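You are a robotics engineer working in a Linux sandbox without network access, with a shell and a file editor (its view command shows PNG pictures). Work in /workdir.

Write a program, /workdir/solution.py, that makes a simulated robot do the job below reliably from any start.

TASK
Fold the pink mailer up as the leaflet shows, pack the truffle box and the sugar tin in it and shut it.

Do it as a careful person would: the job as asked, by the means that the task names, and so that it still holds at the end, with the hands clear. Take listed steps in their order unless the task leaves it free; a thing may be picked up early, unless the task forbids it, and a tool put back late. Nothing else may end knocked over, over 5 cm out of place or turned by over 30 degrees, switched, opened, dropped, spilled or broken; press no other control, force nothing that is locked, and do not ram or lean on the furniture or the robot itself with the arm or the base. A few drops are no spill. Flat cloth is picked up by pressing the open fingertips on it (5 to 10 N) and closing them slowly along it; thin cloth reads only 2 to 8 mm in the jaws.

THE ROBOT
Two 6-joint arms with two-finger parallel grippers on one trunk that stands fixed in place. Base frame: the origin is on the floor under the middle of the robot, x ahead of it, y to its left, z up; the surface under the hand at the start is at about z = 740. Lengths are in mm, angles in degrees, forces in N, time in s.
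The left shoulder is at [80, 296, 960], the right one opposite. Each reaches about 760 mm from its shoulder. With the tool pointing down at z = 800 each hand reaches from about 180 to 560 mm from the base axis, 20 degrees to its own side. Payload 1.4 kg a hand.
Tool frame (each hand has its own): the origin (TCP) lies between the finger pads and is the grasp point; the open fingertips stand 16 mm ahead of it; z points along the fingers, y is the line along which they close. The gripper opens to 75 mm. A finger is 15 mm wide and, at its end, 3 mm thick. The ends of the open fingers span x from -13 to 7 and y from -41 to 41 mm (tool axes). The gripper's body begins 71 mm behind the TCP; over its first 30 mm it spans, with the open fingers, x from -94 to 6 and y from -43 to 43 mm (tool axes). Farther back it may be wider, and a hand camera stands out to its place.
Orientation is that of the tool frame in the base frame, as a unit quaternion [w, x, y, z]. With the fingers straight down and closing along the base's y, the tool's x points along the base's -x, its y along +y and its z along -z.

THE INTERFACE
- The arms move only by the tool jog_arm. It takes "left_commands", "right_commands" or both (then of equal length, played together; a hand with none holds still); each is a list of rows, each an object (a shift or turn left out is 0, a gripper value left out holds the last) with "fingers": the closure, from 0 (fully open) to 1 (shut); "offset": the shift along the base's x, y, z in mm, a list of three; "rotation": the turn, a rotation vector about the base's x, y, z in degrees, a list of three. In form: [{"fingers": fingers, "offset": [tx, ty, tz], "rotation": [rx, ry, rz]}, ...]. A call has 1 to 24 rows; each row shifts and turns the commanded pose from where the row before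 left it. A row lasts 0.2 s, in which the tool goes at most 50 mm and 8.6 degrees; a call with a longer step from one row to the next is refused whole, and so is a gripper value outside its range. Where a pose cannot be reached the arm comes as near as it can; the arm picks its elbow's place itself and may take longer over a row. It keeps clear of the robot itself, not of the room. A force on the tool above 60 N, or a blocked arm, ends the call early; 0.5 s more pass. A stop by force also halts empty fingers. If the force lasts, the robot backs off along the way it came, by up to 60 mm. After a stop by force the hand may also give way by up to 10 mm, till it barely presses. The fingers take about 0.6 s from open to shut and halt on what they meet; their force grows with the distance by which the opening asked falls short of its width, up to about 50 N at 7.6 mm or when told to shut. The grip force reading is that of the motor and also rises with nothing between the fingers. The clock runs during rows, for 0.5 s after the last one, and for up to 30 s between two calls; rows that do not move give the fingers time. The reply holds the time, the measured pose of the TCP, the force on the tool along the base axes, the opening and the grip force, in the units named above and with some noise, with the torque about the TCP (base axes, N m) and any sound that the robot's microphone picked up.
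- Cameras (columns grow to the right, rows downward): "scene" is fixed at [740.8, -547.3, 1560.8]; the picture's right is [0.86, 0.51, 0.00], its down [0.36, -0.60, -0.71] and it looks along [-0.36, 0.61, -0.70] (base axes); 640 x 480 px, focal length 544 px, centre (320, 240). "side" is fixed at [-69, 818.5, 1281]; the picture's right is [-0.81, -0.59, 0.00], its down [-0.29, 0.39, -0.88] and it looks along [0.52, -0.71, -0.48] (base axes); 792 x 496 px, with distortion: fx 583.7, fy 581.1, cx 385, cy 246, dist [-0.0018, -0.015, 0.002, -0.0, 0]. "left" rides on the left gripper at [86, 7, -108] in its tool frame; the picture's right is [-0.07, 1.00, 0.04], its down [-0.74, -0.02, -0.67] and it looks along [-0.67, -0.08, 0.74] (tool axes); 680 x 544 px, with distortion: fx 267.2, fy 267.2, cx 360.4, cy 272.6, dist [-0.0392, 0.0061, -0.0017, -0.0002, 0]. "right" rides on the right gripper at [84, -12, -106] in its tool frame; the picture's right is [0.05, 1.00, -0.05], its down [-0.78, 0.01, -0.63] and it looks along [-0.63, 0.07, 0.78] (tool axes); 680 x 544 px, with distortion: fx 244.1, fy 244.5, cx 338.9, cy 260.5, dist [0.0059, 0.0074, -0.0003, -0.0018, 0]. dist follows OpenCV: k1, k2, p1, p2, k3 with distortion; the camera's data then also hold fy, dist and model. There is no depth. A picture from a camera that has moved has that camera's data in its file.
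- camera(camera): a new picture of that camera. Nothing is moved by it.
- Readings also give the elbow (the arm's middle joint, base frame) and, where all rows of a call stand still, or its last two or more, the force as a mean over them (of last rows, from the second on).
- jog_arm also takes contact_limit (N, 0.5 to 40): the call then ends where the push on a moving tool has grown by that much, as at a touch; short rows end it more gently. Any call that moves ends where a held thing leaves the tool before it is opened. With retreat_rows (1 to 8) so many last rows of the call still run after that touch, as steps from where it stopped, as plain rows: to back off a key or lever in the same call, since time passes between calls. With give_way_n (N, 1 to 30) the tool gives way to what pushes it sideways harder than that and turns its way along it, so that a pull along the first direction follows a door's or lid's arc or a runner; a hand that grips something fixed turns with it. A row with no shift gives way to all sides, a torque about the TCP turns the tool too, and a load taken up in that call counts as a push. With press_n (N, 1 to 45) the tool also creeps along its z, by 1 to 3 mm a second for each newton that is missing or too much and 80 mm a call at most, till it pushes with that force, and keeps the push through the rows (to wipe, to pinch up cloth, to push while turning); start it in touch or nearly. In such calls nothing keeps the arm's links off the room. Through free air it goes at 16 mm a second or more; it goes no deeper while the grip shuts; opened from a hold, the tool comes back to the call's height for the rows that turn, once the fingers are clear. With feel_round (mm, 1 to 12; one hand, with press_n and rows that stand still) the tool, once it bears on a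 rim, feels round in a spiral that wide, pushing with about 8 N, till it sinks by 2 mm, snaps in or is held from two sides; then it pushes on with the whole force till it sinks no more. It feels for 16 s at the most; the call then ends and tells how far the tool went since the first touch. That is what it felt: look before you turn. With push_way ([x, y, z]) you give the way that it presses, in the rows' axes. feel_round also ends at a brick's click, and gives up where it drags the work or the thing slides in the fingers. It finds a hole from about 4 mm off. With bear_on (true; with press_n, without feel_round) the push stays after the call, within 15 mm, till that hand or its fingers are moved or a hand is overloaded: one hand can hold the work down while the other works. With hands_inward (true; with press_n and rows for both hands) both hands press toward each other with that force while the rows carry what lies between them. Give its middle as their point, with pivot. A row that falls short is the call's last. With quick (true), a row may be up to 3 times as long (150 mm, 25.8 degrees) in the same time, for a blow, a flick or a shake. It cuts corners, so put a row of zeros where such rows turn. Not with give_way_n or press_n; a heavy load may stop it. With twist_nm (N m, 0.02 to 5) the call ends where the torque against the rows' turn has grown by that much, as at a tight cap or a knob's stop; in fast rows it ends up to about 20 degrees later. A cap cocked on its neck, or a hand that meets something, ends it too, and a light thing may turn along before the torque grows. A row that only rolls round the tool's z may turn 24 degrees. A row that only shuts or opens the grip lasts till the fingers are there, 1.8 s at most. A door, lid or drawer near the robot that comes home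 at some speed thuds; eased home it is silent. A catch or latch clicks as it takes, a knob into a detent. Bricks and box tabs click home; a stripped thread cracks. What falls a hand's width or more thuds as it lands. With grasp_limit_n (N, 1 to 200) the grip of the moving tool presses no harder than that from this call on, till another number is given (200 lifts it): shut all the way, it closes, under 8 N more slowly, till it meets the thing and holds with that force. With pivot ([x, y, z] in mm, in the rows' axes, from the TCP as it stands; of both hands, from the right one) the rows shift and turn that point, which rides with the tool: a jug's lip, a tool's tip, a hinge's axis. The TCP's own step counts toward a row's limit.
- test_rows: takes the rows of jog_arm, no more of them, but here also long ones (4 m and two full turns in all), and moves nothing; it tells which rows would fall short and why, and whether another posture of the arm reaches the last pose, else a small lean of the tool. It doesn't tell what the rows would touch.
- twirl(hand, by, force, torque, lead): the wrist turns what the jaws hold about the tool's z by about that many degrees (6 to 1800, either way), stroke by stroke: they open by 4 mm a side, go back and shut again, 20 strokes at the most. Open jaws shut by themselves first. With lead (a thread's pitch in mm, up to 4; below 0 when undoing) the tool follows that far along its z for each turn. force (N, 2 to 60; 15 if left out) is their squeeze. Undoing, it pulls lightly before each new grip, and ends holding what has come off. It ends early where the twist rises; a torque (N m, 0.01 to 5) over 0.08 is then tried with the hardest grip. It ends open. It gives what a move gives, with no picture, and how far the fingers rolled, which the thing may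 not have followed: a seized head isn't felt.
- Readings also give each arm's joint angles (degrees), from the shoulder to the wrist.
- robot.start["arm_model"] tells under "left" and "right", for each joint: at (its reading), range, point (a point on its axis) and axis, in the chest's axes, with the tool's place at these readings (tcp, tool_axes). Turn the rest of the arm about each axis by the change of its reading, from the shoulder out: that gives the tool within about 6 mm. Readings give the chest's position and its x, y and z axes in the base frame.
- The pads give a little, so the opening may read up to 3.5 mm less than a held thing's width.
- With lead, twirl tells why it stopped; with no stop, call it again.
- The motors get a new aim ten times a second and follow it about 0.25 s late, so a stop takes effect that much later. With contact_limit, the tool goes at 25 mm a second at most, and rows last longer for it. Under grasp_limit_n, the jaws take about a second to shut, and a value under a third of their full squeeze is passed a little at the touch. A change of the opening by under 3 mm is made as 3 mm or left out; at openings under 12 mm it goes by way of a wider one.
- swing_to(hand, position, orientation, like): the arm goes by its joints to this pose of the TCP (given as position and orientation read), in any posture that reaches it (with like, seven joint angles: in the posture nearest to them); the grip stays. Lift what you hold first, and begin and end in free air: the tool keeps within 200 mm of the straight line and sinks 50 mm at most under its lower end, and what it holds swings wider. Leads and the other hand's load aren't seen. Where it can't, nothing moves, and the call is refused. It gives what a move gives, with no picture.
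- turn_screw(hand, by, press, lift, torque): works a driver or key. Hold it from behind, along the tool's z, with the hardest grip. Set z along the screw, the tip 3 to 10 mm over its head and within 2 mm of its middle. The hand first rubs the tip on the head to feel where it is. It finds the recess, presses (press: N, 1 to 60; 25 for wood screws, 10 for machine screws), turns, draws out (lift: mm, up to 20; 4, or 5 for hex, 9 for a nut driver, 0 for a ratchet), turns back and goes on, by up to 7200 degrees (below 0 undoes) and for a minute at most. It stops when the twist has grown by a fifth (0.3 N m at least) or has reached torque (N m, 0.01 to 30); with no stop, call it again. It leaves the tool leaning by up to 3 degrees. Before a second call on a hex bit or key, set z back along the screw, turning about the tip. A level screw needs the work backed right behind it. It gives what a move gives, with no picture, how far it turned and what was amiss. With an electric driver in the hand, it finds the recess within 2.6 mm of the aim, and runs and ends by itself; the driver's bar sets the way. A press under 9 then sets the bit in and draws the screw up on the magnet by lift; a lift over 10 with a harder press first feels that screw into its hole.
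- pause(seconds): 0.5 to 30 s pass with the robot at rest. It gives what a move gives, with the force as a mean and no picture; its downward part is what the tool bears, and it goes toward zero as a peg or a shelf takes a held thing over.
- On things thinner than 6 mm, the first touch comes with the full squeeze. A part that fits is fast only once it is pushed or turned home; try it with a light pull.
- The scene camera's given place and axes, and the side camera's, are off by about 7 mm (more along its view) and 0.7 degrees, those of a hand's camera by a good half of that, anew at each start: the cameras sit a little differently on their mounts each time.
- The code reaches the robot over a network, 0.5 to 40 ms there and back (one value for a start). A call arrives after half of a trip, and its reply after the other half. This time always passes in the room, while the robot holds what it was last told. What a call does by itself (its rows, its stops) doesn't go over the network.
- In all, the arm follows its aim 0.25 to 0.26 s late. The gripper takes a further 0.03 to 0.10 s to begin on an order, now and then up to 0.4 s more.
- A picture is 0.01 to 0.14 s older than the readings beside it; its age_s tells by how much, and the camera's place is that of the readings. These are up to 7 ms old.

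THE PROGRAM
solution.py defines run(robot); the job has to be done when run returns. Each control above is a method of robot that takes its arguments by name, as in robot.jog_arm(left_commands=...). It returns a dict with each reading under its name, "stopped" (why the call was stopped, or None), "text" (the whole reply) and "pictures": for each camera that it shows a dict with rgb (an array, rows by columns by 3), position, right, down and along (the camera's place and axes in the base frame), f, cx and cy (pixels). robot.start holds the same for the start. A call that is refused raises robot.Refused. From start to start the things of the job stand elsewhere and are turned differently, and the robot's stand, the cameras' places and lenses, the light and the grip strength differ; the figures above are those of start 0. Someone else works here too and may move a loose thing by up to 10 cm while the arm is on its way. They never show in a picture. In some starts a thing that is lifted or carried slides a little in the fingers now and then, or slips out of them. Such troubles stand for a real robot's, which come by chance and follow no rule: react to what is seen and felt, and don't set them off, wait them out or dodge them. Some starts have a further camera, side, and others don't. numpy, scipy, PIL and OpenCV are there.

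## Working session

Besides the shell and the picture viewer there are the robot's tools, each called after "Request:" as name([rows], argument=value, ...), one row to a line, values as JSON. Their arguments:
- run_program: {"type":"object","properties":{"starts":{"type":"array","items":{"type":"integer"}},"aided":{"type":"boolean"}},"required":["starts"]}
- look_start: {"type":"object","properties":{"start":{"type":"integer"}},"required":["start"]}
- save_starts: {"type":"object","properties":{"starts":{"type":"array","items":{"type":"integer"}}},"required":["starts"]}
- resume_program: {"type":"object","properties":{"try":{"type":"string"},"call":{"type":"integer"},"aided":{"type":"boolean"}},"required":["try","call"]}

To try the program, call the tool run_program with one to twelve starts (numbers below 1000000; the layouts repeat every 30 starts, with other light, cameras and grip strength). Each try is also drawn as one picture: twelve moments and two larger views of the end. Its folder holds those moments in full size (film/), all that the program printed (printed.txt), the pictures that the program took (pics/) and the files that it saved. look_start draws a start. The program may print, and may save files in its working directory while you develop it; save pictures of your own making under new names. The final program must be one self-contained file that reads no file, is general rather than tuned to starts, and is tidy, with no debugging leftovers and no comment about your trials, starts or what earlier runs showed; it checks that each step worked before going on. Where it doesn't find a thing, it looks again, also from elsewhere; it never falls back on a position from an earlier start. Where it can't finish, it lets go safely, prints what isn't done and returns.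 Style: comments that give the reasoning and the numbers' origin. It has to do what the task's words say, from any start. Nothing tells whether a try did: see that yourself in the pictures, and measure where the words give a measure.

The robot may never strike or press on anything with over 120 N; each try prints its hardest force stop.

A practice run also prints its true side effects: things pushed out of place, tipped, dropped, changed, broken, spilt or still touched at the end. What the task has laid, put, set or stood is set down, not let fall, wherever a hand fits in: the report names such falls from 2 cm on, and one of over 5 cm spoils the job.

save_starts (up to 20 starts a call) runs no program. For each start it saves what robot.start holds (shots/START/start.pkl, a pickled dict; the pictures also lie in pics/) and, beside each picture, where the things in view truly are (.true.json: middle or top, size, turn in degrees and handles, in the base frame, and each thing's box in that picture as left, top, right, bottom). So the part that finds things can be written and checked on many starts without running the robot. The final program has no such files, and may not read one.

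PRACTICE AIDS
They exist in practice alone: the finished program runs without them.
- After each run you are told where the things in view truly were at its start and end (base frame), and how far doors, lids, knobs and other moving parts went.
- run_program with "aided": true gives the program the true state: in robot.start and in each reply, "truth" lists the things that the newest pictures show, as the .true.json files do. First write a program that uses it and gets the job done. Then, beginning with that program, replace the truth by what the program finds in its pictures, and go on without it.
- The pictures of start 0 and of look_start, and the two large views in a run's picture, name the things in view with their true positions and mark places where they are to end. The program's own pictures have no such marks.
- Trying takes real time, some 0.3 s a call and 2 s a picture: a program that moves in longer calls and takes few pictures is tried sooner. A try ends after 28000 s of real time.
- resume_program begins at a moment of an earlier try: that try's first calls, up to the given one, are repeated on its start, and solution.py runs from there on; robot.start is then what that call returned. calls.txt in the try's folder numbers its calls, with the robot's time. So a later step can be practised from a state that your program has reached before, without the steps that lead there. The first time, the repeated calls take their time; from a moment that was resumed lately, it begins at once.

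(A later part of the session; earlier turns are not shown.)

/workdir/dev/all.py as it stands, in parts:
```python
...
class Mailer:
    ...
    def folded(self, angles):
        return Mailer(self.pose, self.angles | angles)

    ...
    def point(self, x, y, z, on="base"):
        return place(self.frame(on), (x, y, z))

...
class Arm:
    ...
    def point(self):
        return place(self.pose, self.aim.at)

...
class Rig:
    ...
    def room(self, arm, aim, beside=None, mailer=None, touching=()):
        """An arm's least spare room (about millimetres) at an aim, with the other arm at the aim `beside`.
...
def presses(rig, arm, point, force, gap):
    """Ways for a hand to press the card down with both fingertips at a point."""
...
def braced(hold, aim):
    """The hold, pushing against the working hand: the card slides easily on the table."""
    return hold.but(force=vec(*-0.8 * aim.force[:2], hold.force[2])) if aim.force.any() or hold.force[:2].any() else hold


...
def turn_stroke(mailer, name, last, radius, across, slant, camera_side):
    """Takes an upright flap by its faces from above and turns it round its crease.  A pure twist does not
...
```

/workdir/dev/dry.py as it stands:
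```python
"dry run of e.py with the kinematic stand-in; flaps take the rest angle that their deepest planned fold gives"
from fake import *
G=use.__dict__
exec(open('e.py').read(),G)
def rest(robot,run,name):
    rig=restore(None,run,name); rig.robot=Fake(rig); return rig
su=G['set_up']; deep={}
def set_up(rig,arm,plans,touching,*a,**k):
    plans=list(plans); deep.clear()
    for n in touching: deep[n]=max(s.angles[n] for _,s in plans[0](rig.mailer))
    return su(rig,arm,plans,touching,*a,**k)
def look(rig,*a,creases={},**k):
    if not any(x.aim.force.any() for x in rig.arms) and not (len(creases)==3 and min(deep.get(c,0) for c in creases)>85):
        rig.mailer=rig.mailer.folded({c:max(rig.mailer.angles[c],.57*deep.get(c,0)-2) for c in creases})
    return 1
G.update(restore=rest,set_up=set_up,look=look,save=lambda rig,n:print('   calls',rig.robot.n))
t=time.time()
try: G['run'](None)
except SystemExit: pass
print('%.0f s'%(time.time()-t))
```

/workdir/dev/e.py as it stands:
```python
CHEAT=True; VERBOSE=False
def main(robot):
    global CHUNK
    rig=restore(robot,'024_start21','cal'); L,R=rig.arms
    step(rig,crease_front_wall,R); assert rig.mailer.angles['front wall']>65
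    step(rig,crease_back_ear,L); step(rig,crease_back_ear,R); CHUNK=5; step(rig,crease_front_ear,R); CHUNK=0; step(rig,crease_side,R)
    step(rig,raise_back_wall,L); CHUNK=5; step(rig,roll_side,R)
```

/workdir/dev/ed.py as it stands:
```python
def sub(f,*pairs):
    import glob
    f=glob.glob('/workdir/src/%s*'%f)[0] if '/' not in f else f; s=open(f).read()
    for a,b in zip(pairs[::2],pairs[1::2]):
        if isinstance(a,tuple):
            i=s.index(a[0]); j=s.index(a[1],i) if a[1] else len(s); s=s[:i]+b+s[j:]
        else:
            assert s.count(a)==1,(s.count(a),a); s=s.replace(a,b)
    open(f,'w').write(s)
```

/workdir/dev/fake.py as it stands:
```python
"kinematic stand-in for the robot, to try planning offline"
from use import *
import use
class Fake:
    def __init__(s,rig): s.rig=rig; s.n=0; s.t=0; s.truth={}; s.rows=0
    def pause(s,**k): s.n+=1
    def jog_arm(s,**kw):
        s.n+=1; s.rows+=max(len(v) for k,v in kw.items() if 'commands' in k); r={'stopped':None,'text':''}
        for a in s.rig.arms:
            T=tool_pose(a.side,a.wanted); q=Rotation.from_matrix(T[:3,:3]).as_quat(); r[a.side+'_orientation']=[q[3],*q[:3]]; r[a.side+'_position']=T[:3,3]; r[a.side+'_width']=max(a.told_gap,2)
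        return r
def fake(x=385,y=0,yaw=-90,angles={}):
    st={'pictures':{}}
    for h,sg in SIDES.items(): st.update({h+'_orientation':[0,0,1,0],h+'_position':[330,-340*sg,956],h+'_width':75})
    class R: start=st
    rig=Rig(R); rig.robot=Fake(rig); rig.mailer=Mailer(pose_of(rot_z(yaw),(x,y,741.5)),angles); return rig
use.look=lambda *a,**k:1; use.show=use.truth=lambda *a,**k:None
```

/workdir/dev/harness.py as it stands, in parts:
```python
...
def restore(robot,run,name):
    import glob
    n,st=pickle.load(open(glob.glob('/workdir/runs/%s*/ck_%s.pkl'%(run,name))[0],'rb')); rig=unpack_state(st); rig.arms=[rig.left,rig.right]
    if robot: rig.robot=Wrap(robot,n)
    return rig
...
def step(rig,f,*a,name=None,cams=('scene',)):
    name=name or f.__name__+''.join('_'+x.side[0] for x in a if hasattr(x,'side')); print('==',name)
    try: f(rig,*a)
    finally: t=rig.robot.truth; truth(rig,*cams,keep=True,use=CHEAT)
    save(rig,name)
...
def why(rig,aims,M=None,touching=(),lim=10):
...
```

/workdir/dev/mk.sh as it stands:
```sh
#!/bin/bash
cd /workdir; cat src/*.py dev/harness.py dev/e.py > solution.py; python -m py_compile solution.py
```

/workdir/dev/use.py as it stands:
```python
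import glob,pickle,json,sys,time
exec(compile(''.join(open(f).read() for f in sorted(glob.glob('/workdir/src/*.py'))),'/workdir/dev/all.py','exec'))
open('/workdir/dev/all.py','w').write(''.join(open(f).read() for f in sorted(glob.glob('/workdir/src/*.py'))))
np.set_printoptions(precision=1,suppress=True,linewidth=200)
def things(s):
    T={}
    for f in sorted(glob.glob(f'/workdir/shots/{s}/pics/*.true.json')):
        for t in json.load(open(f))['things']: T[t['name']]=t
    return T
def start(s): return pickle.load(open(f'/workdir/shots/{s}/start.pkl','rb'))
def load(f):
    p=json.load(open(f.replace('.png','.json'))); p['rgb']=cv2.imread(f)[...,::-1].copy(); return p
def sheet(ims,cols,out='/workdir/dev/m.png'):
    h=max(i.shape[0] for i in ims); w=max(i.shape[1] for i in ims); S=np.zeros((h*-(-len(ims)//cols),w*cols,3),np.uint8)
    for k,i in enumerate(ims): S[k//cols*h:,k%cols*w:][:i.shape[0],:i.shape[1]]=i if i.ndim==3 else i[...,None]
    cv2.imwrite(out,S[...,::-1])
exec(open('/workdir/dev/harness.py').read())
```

```bash
cd /workdir/dev; cat > t.py <<'E'
from ed import sub
sub('e_','''        The robot keeps itself clear by the commanded posture, and keeps its hands 160 mm ahead of its middle."""''','''        The robot keeps itself clear by the commanded posture, keeps its hands 160 mm ahead of its middle,
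        and takes an arm for blocked whose joint stays some 20 degrees behind."""''',
'''room = min(2 * joint_room, (told''','''room = min(2 * joint_room, 4 * (17 - np.abs(spring).max()),
                       (told''')
sub('h_','-0.8 * aim.force','-0.7 * aim.force',
'''            yield from (rig.room(holder, astride, None, state) for _, state in stages)''','''            yield from (rig.room(holder, braced(astride, aim), None, state) for aim, state in stages)''')
E
python t.py; python dry.py; ./mk.sh
```

```text
== crease_front_wall_r
   {'name': 'front wall', 'edge': 'front wall', 'last': 38, 'across': 26, 'pitch': 16} [-45.  33.] [ 6.  -2.4 -7.7]
   {'name': 'front wall', 'last': 142, 'across': 50, 'pitch': 20} [-45.  24.] [ 5.9 -2.4 -7.7]
   calls 14
== crease_back_ear_l
   {'name': 'left back ear', 'edge': 'left back ear', 'last': 45, 'across': 85, 'pitch': 0} [70. 85.] [-1.3  2.3 -9.7]
   {'name': 'left back ear', 'last': 160, 'across': 85, 'pitch': 20} [70. 85.] [-2.3  4.1 -8.8]
   calls 30
== crease_back_ear_r
   {'name': 'right back ear', 'edge': 'right back ear', 'last': 45, 'across': 85, 'pitch': 0} [20. 85.] [ 5.8  2.8 -7.7]
   {'name': 'right back ear', 'last': 160, 'across': 85, 'pitch': 20} [-20.  40.] [ 5.8  2.8 -7.7]
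   calls 45
== crease_front_ear_r
   room 2
   {'name': 'right front ear', 'last': 150, 'radius': 40, 'across': -100, 'slant': 8, 'camera_side': -1} [-70. -20.] [ 6.4  0.7 -7.7]
   calls 60
== crease_side_r
   {'name': 'right outer wall', 'edge': 'right inner wall', 'last': 50, 'across': 0, 'pitch': 0} [20.  0.] [ 1.9  1.8 -9.7]
   calls 70
== raise_back_wall_l
   room 0
   {'side': 'left', 'tilt': 46} [ 70. -20.] [-0.9  4.6 -8.8]
   calls 79
== roll_side_r
   room 5
   {'side': 'right', 'across': -10, 'slant': 32} [-90.  21.] [ 0.   7.2 -6.9]
   travel -8
   calls 91
10 s
```

Request:
resume_program(try="024_start21", call=53, aided=true)

```text
start 21: the program crashed; ended at 348 s after 132 calls; force stops 0; side effects: gift is still touched; gift left back ear is still touched; picture: runs/038_start21/film.png
truly, at the start (base frame, mm): pink mailer middle [382.0, 38.0, 747.0], turned -86.0 degrees; truffle box middle [544.0, 301.0, 755.0], turned 23.0 degrees; pink mailer inside top [386.0, 38.0, 748.0], turned -86.0 degrees; sugar tin middle [346.0, -356.0, 754.0], turned 160.0 degrees; pink mailer right front ear middle [300.0, -85.0, 747.0], turned to -0.0 degrees (shut 90.0, open 0.0); pink mailer right wall top middle [394.0, -126.0, 746.0], turned to 0.0 degrees (shut 90.0, open 0.0); pink mailer right outer wall middle [392.0, -89.0, 747.0], turned to -0.0 degrees (shut 90.0, open 0.0); pink mailer right inner wall middle [397.0, -162.0, 746.0], turned to 0.0 degrees (shut 90.0, open 0.0); copper post middle [259.0, 445.0, 776.0], turned 49.0 degrees; copper post middle [250.0, 502.0, 776.0], turned -23.0 degrees; copper post middle [292.0, 380.0, 776.0], turned -50.0 degrees; pink mailer front wall middle [290.0, 30.0, 747.0], turned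 to 0.0 degrees (shut 90.0, open 0.0); copper post middle [254.0, 605.0, 776.0], turned -49.0 degrees; pink mailer right back ear middle [482.0, -71.0, 747.0], turned to -0.0 degrees (shut 90.0, open 0.0); pink mailer back wall middle [474.0, 45.0, 747.0], turned to 0.0 degrees (shut 90.0, open 0.0); napkin holder middle [477.0, 493.0, 760.0], turned -79.0 degrees
truly, at the end (base frame, mm): pink mailer middle [383.0, 40.0, 746.0], turned -79.0 degrees; truffle box middle [544.0, 301.0, 755.0], turned 23.0 degrees; pink mailer inside top [387.0, 41.0, 748.0], turned -79.0 degrees; sugar tin middle [346.0, -356.0, 754.0], turned 160.0 degrees; pink mailer left back ear middle [427.0, 140.0, 788.0], turned to 90.2 degrees (shut 90.0, open 0.0); pink mailer front wall middle [316.0, 27.0, 779.0], turned to 74.7 degrees (shut 90.0, open 0.0); pink mailer left outer wall middle [359.0, 165.0, 747.0], turned to 0.5 degrees (shut 90.0, open 0.0); pink mailer right front ear middle [358.0, -60.0, 784.0], turned to 82.4 degrees (shut 90.0, open 0.0); pink mailer back wall middle [464.0, 55.0, 771.0], turned to 46.2 degrees (shut 90.0, open 0.0); pink mailer right back ear middle [460.0, -36.0, 788.0], turned to 92.6 degrees (shut 90.0, open 0.0); pink mailer left wall top middle [352.0, 201.0, 747.0], turned to -0.0 degrees (shut 90.0, open 0.0); pink mailer right outer wall middle [406.0, -85.0, 747.0], turned to 0.0 degrees (shut 90.0, open 0.0); pink mailer left lid wing middle [506.0, 172.0, 836.0], turned to 0.6 degrees (shut 90.0, open 0.0); pink mailer left front ear middle [294.0, 142.0, 777.0], turned to -1.5 degrees (shut 90.0, open 0.0); pink mailer left inner wall middle [346.0, 237.0, 747.0], turned to -0.0 degrees (shut 90.0, open 0.0); pink mailer lid middle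 [526.0, 67.0, 836.0], turned to -0.5 degrees (shut 90.0, open 0.0)
truly, parts that move: pink mailer right front ear turns from 90 (shut) to 0 (open) degrees: -0 at the start, -2.1 to 140 on the way, 82.4 at the end; pink mailer right wall top turns from 90 (shut) to 0 (open) degrees: 0 at the start, -0.1 to 10.9 on the way, 10.9 at the end; pink mailer right outer wall turns from 90 (shut) to 0 (open) degrees: -0 at the start, -0 to -0 on the way, 0 at the end; pink mailer right inner wall turns from 90 (shut) to 0 (open) degrees: 0 at the start, 0 to 0.2 on the way, 0.2 at the end; pink mailer front wall turns from 90 (shut) to 0 (open) degrees: 0 at the start, 0 to 135.5 on the way, 74.7 at the end; pink mailer right back ear turns from 90 (shut) to 0 (open) degrees: -0 at the start, -0 to 158.2 on the way, 92.6 at the end; pink mailer back wall turns from 90 (shut) to 0 (open) degrees: 0 at the start, 0 to 46.3 on the way, 46.2 at the end; pink mailer left inner wall turns from 90 (shut) to 0 (open) degrees: -0 at the start, -0 to -0 on the way, -0 at the end
 'radius': 40, 'across': -100, 'slant': 8, 'camera_side': -1} [-70. -20.] [ 6.4  0.5 -7.7]
  #137  r [130.4 -67.3  40.1] err [ 0.5 -0.3 -0.1] push [-0.3  0.2 -0.3] w 2.0
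  #138  r [125.7 -48.3  43.4] err [ 0.2 -0.5 -0.1] push [-0.3  0.3 -0.4] w 2.0
  #139 TRUE  [384, 37, 747] -84  fw=80 lfe=-6 lbe=93 rfe=27 rbe=93
  #140  r [108.7 -31.2  45.8] err [ 0.9 -0.4 -0.7] push [-0.1  0.1 -0.4] w 2.0
  #141 TRUE  [384, 37, 747] -84  fw=81 lfe=-7 lbe=93 rfe=63 rbe=93
  #142  r [ 84.1 -27.1  46.9] err [ 0.7  0.1 -0.3] push [-0.2 -0.   0. ] w 2.0
  #143 TRUE  [384, 37, 747] -84  fw=80 lfe=-7 lbe=93 rfe=100 rbe=93
  #144  r [ 61.9 -37.5  45.5] err [0.5 0.9 0.3] push [-0. -0.  0.] w 2.0
  #145 TRUE  [384, 37, 747] -84  fw=81 lfe=-8 lbe=93 rfe=135 rbe=93
  #146  r [ 59.5 -37.5  45.7] err [4.2 8.9 1.9] push [0.6 0.7 1.2] w 2.2
  #147 TRUE  [387, 38, 747] -82  fw=80 lfe=-2 lbe=93 rfe=140 rbe=93
  #148  r [ 59.5 -37.5  45.7] err [4.2 8.9 1.9] push [0.6 0.7 1.2] w 2.2
  #149 TRUE  [387, 38, 746] -82  fw=80 lfe=-2 lbe=93 rfe=140 rbe=93
  #150  r [ 70.8 -26.6  47.5] err [0.8 5.3 1.2] push [-0.2 -0.6 -0.7] w 2.0
  #151 TRUE  [387, 39, 747] -82  fw=80 lfe=-2 lbe=93 rfe=118 rbe=93
  #152  r [ 91.3 -25.7  46.4] err [ 1.3  1.  -0.9] push [-0.1 -0.1 -0.2] w 24.0
  #153 TRUE  [387, 39, 746] -82  fw=80 lfe=-2 lbe=93 rfe=82 rbe=93
  #154  r [ 90.2 -27.7  97.7] err [0.2 0.6 0.4] push [-0.1  0.  -0.6] w 24.0
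  #155 TRUE  [387, 39, 746] -82  fw=80 lfe=-2 lbe=93 rfe=82 rbe=93
  #159 TRUE  [387, 39, 746] -82  fw=80 lfe=-2 lbe=93 rfe=82 rbe=93
CK crease_front_ear_r call 159 t 296
== crease_side_r
   {'name': 'right outer wall', 'edge': 'right inner wall', 'last': 50, 'across': 0, 'pitch': 0} [0. 0.] [ 1.9  1.7 -9.7]
  #168  r [233.4  -0.7  -0.8] err [ 0.4 -0.7  2. ] push [-7.2  0.2 -4. ] w 36.7
  #174 TRUE  [387, 39, 746] -82  fw=80 lfe=-2 lbe=93 rfe=82 rbe=93 rwt=11
CK crease_side_r call 174 t 322
== raise_back_wall_l
   room -3
   {'side': 'left', 'tilt': 46} [20.  0.] [-3.7  5.2 -7.7]
  #182  l [-91.3  88.9  35.2] err [-3.5 -1.1 -2.8] push [ 0.3 -0.5  1.5] w 2.5
  #183  l [-91.7  42.7  46.7] err [-1.7 21.7 15.7] push [ 1.5 -7.1 -5.3] w 2.5
  #184 left hand out of reach, approached as far as the arm can: row 2 (row 2: the arm would meet the robot's body; short by 25.0 mm and 5.0 degrees)
  #185 TRUE  [383, 40, 746] -79  fw=75 bw=46 lfe=-2 lbe=90 rfe=82 rbe=93 rwt=11
FAIL Trouble('a move ended early: out of reach') [('step', 1326), ('raise_back_wall', 1219), ('move', 741), ('follow', 738)]
```

View /workdir/runs/038_start21/film.png

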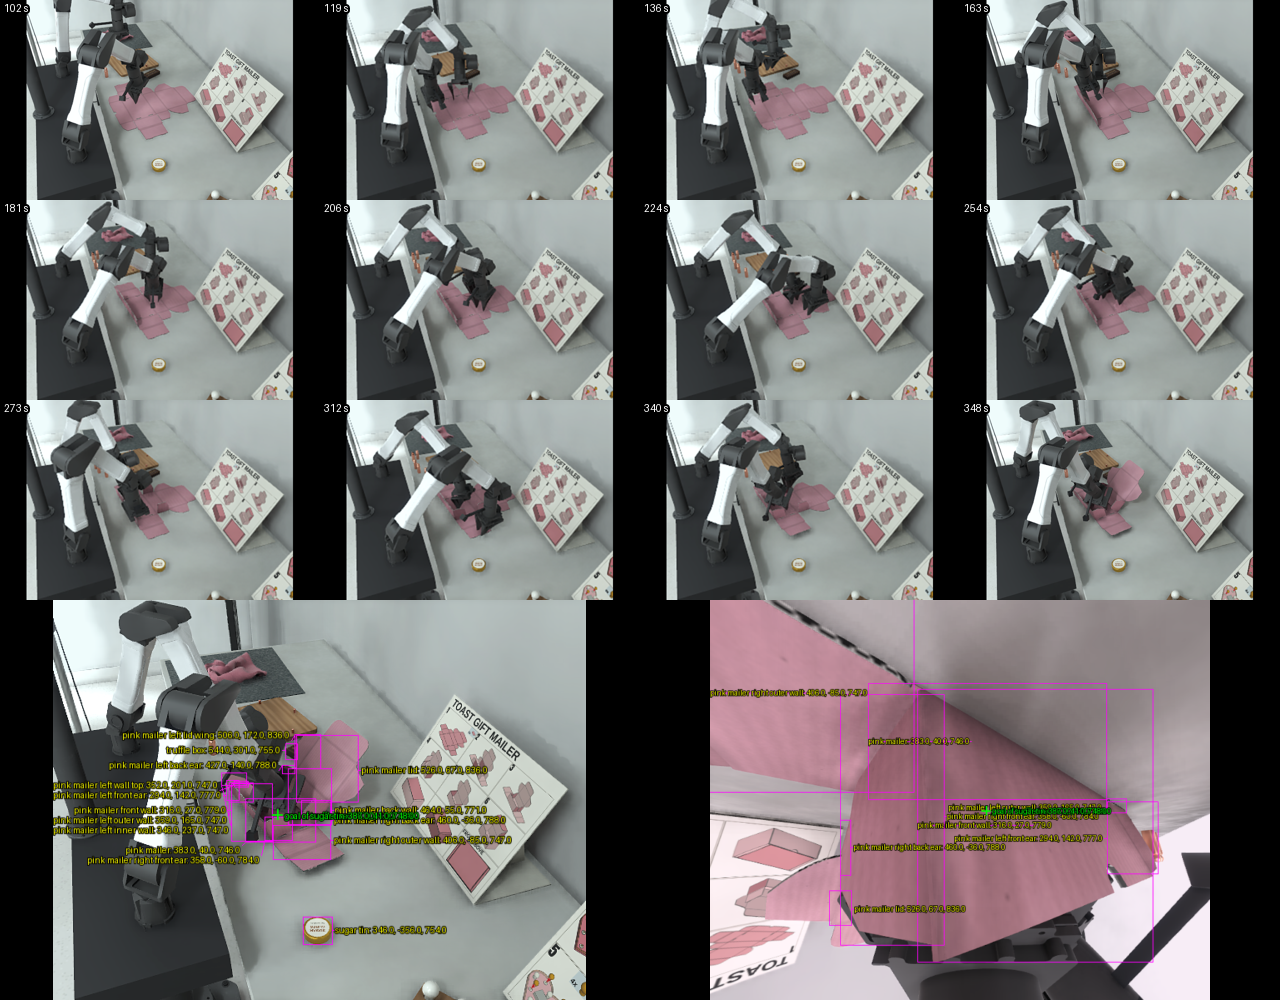

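```bash
cd /workdir; head -32 runs/038_start21/printed.txt
```

```text
== crease_front_wall_r
   {'name': 'front wall', 'edge': 'front wall', 'last': 38, 'across': 26, 'pitch': 16} [-45.  33.] [ 6.  -2.4 -7.7]
  #60  r [  28.1 -127.5   -1.3] err [ 2.1 -2.   0.9] push [-0.4 13.  -3.2] w 37.1
  #64 TRUE  [382, 38, 747] -86  fw=5
   {'name': 'front wall', 'last': 142, 'across': 50, 'pitch': 20} [-70.  33.] [ 4.4 -1.5 -8.8]
  #72  r [ 44.7 -13.2  40.7] err [-5.3  6.1  7.8] push [-0.1  1.9 -4.7] w 36.1
  #73 TRUE  [384, 36, 746] -84  fw=136 lfe=-2 rfe=-2
  #78 TRUE  [384, 36, 746] -84  fw=80 lfe=-1 rfe=-1
CK crease_front_wall_r call 78 t 162
== crease_back_ear_l
   {'name': 'left back ear', 'edge': 'left back ear', 'last': 45, 'across': 85, 'pitch': 0} [ 0. 85.] [-4.   2.4 -8.8]
  #86  l [-146.3   82.1   -2.4] err [-0.3 -2.9  1.3] push [ 7.9  0.4 -3.3] w 36.7
  #90 TRUE  [384, 36, 747] -84  fw=80 lfe=-1 lbe=12
   {'name': 'left back ear', 'last': 160, 'across': 85, 'pitch': 20} [70. 85.] [-1.2  2.3 -9.7]
  #98  l [-48.7  87.3  16.8] err [3.3 2.3 1.3] push [-0.2 -0.5 -0.8] w 36.0
  #99 TRUE  [384, 36, 747] -84  fw=80 lbe=159 rfe=-1
  #104 TRUE  [384, 36, 746] -84  lbe=93 rfe=-1
CK crease_back_ear_l call 104 t 210
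== crease_back_ear_r
   {'name': 'right back ear', 'edge': 'right back ear', 'last': 45, 'across': 85, 'pitch': 0} [-0. 85.] [ 4.2  2.1 -8.8]
  #112  r [146.7  84.1  -0.8] err [ 0.7 -0.9  2. ] push [-7.9  0.2 -3.4] w 36.7
  #116 TRUE  [384, 37, 747] -84  fw=80 lbe=93 rfe=-1 rbe=13
   {'name': 'right back ear', 'last': 160, 'across': 85, 'pitch': 20} [-70.  40.] [-0.5  2.5 -9.7]
  #123  r [50.2 87.5 18. ] err [-1.7  2.5  2.5] push [-0.5  0.1 -2. ] w 36.0
  #124 TRUE  [384, 37, 746] -84  fw=80 lfe=-1 lbe=93 rbe=158
  #129 TRUE  [384, 37, 746] -84  fw=80 lfe=-1 lbe=93 rbe=93
CK crease_back_ear_r call 129 t 258
== crease_front_ear_r
   room 2
   {'name': 'right front ear', 'last': 150, 'radius': 40, 'across': -100, 'slant': 8, 'camera_side': -1} [-70. -20.] [ 6.4  0.5 -7.7]
  #137  r [130.4 -67.3  40.1] err [ 0.5 -0.3 -0.1] push [-0.3  0.2 -0.3] w 2.0
  #138  r [125.7 -48.3  43.4] err [ 0.2 -0.5 -0.1] push [-0.3  0.3 -0.4] w 2.0
```

```bash
cd /workdir/dev; cat > e.py <<'E'
CHEAT=True; VERBOSE=False
def main(robot):
    global CHUNK
    rig=restore(robot,'038_start21','crease_front_ear_r'); L,R=rig.arms
    CHUNK=3
    step(rig,scoop,R,'right wall top','right inner wall',60,[0])
    rig.mailer=rig.mailer.folded({'right inner wall':rig.mailer.angles['right wall top']*1.1+rig.mailer.angles['right inner wall'],'right wall top':0})
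    global CHEAT; CHEAT=False
    step(rig,fold_over,R,'right inner wall',165,[0],6)
E
sed -i "s/^def angs(d): .*/QUIET=()\ndef angs(d): return ' '.join('%s=%.0f'%(SHORT[k],v) for k,v in d.items() if abs(v)>.7 and SHORT[k] not in QUIET)/" harness.py; sed -i "1a QUIET='fw lfe lbe rfe rbe'.split()" e.py; python dry.py; ./mk.sh
```

```text
== scoop_r
   {'name': 'right wall top', 'edge': 'right inner wall', 'last': 60, 'across': 0, 'pitch': 0} [20.  0.] [ 2.   1.7 -9.7]
   calls 13
== fold_over_r
   {'name': 'right inner wall', 'last': 165, 'across': 0, 'pitch': 20} [-20.   0.] [ 1.9  1.8 -9.7]
   calls 27
0 s
```

Request:
resume_program(try="038_start21", call=159, aided=true)

```text
start 21: the program ran to its end; ended at 353 s after 51 calls; force stops 0; side effects: none; picture: runs/039_start21/film.png
truly, at the start (base frame, mm): pink mailer middle [382.0, 38.0, 747.0], turned -86.0 degrees; truffle box middle [544.0, 301.0, 755.0], turned 23.0 degrees; pink mailer inside top [386.0, 38.0, 748.0], turned -86.0 degrees; sugar tin middle [346.0, -356.0, 754.0], turned 160.0 degrees; pink mailer right front ear middle [300.0, -85.0, 747.0], turned to -0.0 degrees (shut 90.0, open 0.0); pink mailer right wall top middle [394.0, -126.0, 746.0], turned to 0.0 degrees (shut 90.0, open 0.0); pink mailer right outer wall middle [392.0, -89.0, 747.0], turned to -0.0 degrees (shut 90.0, open 0.0); pink mailer right inner wall middle [397.0, -162.0, 746.0], turned to 0.0 degrees (shut 90.0, open 0.0); copper post middle [259.0, 445.0, 776.0], turned 49.0 degrees; copper post middle [250.0, 502.0, 776.0], turned -23.0 degrees; copper post middle [292.0, 380.0, 776.0], turned -50.0 degrees; pink mailer front wall middle [290.0, 30.0, 747.0], turned to 0.0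 degrees (shut 90.0, open 0.0); copper post middle [254.0, 605.0, 776.0], turned -49.0 degrees; pink mailer right back ear middle [482.0, -71.0, 747.0], turned to -0.0 degrees (shut 90.0, open 0.0); pink mailer back wall middle [474.0, 45.0, 747.0], turned to 0.0 degrees (shut 90.0, open 0.0); napkin holder middle [477.0, 493.0, 760.0], turned -79.0 degrees
truly, at the end (base frame, mm): pink mailer middle [387.0, 39.0, 746.0], turned -82.0 degrees; truffle box middle [544.0, 301.0, 755.0], turned 23.0 degrees; pink mailer inside top [391.0, 39.0, 748.0], turned -82.0 degrees; sugar tin middle [346.0, -356.0, 754.0], turned 160.0 degrees; pink mailer front wall middle [322.0, 29.0, 779.0], turned to 79.6 degrees (shut 90.0, open 0.0); pink mailer right inner wall middle [410.0, -124.0, 780.0], turned to 90.0 degrees (shut 90.0, open 0.0); pink mailer right front ear middle [361.0, -59.0, 783.0], turned to 82.5 degrees (shut 90.0, open 0.0); pink mailer back wall middle [478.0, 52.0, 746.0], turned to -0.0 degrees (shut 90.0, open 0.0); pink mailer right outer wall middle [405.0, -87.0, 747.0], turned to 0.2 degrees (shut 90.0, open 0.0); pink mailer right wall top middle [410.0, -124.0, 747.0], turned to 4.8 degrees (shut 90.0, open 0.0); pink mailer right back ear middle [489.0, -36.0, 773.0], turned to 92.6 degrees (shut 90.0, open 0.0); pink mailer left back ear middle [464.0, 139.0, 773.0], turned to 93.2 degrees (shut 90.0, open 0.0); pink mailer left front ear middle [305.0, 145.0, 778.0], turned to -1.5 degrees (shut 90.0, open 0.0); pink mailer left outer wall middle [369.0, 164.0, 747.0], turned to 0.6 degrees (shut 90.0, open 0.0); pink mailer left wall top middle [363.0, 201.0, 747.0], turned to -0.0 degrees (shut 90.0, open 0.0); pink mailer lid middle [568.0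, 65.0, 747.0], turned to 0.0 degrees (shut 90.0, open 0.0)
truly, parts that move: pink mailer right front ear turns from 90 (shut) to 0 (open) degrees: -0 at the start, -2.1 to 140 on the way, 82.5 at the end; pink mailer right wall top turns from 90 (shut) to 0 (open) degrees: 0 at the start, -0.1 to 16.5 on the way, 4.8 at the end; pink mailer right outer wall turns from 90 (shut) to 0 (open) degrees: -0 at the start, -0 to 4.1 on the way, 0.2 at the end; pink mailer right inner wall turns from 90 (shut) to 0 (open) degrees: 0 at the start, 0 to 152.5 on the way, 90 at the end; pink mailer front wall turns from 90 (shut) to 0 (open) degrees: 0 at the start, 0 to 135.5 on the way, 79.6 at the end; pink mailer right back ear turns from 90 (shut) to 0 (open) degrees: -0 at the start, -0 to 158.2 on the way, 92.6 at the end; pink mailer back wall turns from 90 (shut) to 0 (open) degrees: 0 at the start, 0 to 0 on the way, -0 at the end; pink mailer left inner wall turns from 90 (shut) to 0 (open) degrees: -0 at the start, -0 to -0 on the way, -0 at the end
== scoop_r
   {'name': 'right wall top', 'edge': 'right inner wall', 'last': 60, 'across': 0, 'pitch': 0} [20.  0.] [ 2.   1.7 -9.7]
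  #168  r [234.  -0.  -1.] err [ 1.  -0.   1.6] push [-9.4  0.1 -3.5] w 36.8
  #169  r [234.    0.    9.1] err [0.3 0.  2.7] push [-9.5  0.1 -0.2] w 36.8
  #170 TRUE  [387, 39, 746] -82  row=3 rwt=2 riw=1
  #171  r [230.2   0.1  24.1] err [-0.4  0.1  3. ] push [-9.6  0.2 -2.5] w 36.7
  #172 TRUE  [387, 39, 746] -82  rwt=11 riw=11
  #173  r [222.5   0.7  38.9] err [-0.5  0.7  1.5] push [-7.7  0.  -2.6] w 36.6
  #174 TRUE  [387, 39, 746] -82  rwt=16 riw=20
  #175  r [208.7   0.3  52.8] err [-3.   0.3  1.4] push [-5.3  0.1 -2.9] w 36.4
  #176 TRUE  [387, 39, 746] -82  rwt=16 riw=36
  #177  r [210.2   1.   87.9] err [-0.3  1.  -1.1] push [ 0.1 -0.   0.2] w 36.0
  #178 TRUE  [387, 39, 746] -82  rwt=1 riw=17
  #182 TRUE  [387, 39, 746] -82  rwt=1 riw=17
CK scoop_r call 182 t 323
== fold_over_r
   {'name': 'right inner wall', 'last': 165, 'across': 0, 'pitch': 20} [20.  0.] [ 6.4 -0.5 -7.7]
  #188  r [228.1   3.7   8. ] err [ 0.4 -0.5  0.3] push [-0.1  0.2 -0.6] w 36.0
  #189 TRUE  [387, 39, 746] -82  rwt=1 riw=17
  #190  r [213.    4.8  32.7] err [-1.6 -0.3  4.1] push [-2.2  0.8 -0.2] w 36.2
  #191 TRUE  [387, 39, 746] -82  rwt=10 riw=33
  #192  r [191.4   6.   49.7] err [-2.4  0.9  4.7] push [-2.5  0.6 -1.2] w 36.2
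  #193 TRUE  [387, 39, 746] -82  rwt=16 riw=50
  #194  r [168.2   4.1  54.1] err [-2.5  4.1  3.3] push [-2.  -0.5 -0.2] w 36.2
  #195 TRUE  [387, 39, 746] -82  row=4 rwt=16 riw=70
  #196  r [148.5   4.1  50. ] err [-1.8  4.1  1.9] push [-1.4 -0.4 -0.9] w 36.2
  #197 TRUE  [387, 39, 746] -82  row=3 rwt=16 riw=94
  #198  r [132.1   4.1  37.6] err [-0.6  4.1  0. ] push [-1.1 -0.6 -0.7] w 36.1
  #199 TRUE  [387, 39, 746] -82  row=2 rwt=15 riw=120
  #200  r [122.3   3.8  21.3] err [1.6 3.8 0.3] push [-1.  -0.8 -1. ] w 36.1
  #201 TRUE  [387, 39, 746] -82  rwt=14 riw=144
  #202  r [120.3   4.1  15.6] err [1.9 4.1 0.9] push [-0.7 -0.8 -1.3] w 36.0
  #203 TRUE  [387, 39, 746] -82  rwt=13 riw=152
  #204  r [120.3   4.1  15.6] err [1.9 4.1 0.9] push [-0.7 -0.8 -1.3] w 36.0
  #205 TRUE  [387, 39, 746] -82  rwt=12 riw=152
  #210 TRUE  [387, 39, 746] -82  rwt=5 riw=90
CK fold_over_r call 210 t 352
```

```bash
cd /workdir/dev; cat > t.py <<'E'
from fake import *
rig=restore(None,'038_start21','crease_back_ear_r'); L,R=rig.arms
st=turn_stroke(rig.mailer,'right front ear',150,40,-100,8,-1)
for h in presses(rig,L,rig.mailer.point(-70,-20,1.5),12,40):
    print(rig.mailer.axes.T@h.axes[:,2]*10, why(rig,{R:st[23][0],L:h},st[23][1],['right front ear'],25))
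E
python t.py; ls ../runs/038_start21/ | tr '\n' ' ' | cut -c1-900
```

```text
[ 1.7  2.  -9.7] -47 arms link-1 link-1; -42 arms link-1 link-2; 14 l fw h(-6,-68)
[ 0.7  2.5 -9.7] -45 arms link-1 link-1; -41 arms link-1 link-2; 21 l fw h(-6,-68)
[ 2.4  1.1 -9.7] -45 arms link-1 link-1; -40 arms link-1 link-2; 10 l fw h(-6,-68)
[-0.2  2.6 -9.7] -42 arms link-1 link-1; -39 arms link-1 link-2; 21 r fw f(1,-14)
[ 2.6  0.2 -9.7] -42 arms link-1 link-1; -38 arms link-1 link-2; 11 l fw h(-6,-68)
[-1.5  2.1 -9.7] -35 arms link-1 link-1; -35 arms link-1 link-2; 15 l fw h(-6,-68)
[ 3.   3.6 -8.8] -53 arms link-1 link-1; -31 arms link-2 link-1; 1 l fw h(-6,-68)
[ 1.2  4.5 -8.8] -57 arms link-2 link-1; -35 arms link-2 link-1; 3 l own [-37  27 135   1   9 -25]
[ 4.3  2.  -8.8] -51 arms link-1 link-1; -32 arms link-1 link-1; 1 l fw f(-4,-48)
[-0.4  4.7 -8.8] -44 arms h(-44,-122) link-1; -41 arms link-2 link-1; 6 l own [-39  29 131   8  17 -46]
[ 4.7  0.4 -8.8] -36 arms link-1 link-1; -30 arms link-1 link-1; 7 l fw h(-6,-68)
[-2.7  3.9 -8.8] -62 arms h(-44,-100) link-1; -42 arms h(-44,-144) link-2; 1 l fw h(-6,-68)
[ 4.2 -2.  -8.8] -24 arms f(-72,-53) f(-82,-58); -19 arms link-1 link-1; 14 l fw f(-46,-37)
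[ 6.4  0.5 -7.7] -17 arms h(-82,-68) f(-82,-58); 3 l lfe h(-6,-68); 7 l fw h(-15,-68)
[ 5.8 -2.8 -7.7] -15 arms f(-82,-58) f(-82,-58); 15 arms link-1 link-3; 18 l table h(90,-116)
calls.txt ck_crease_back_ear_l.pkl ck_crease_back_ear_r.pkl ck_crease_front_ear_r.pkl ck_crease_front_wall_r.pkl ck_crease_side_r.pkl film film.png look057.pkl look064.pkl look069.pkl look077.pkl look083.pkl look090.pkl look095.pkl look103.pkl look109.pkl look116.pkl look120.pkl look128.pkl look134.pkl look158.pkl look165.pkl look173.pkl look179.pkl p073_right.jpg p078_scene.jpg p099_left.jpg p104_scene.jpg p124_right.jpg p129_scene.jpg p139_right.jpg p141_right.jpg p143_right.jpg p145_right.jpg p147_right.jpg p149_right.jpg p151_right.jpg p153_right.jpg p155_right.jpg p159_scene.jpg p174_scene.jpg p185_scene.jpg pics printed.txt solution.py 
```

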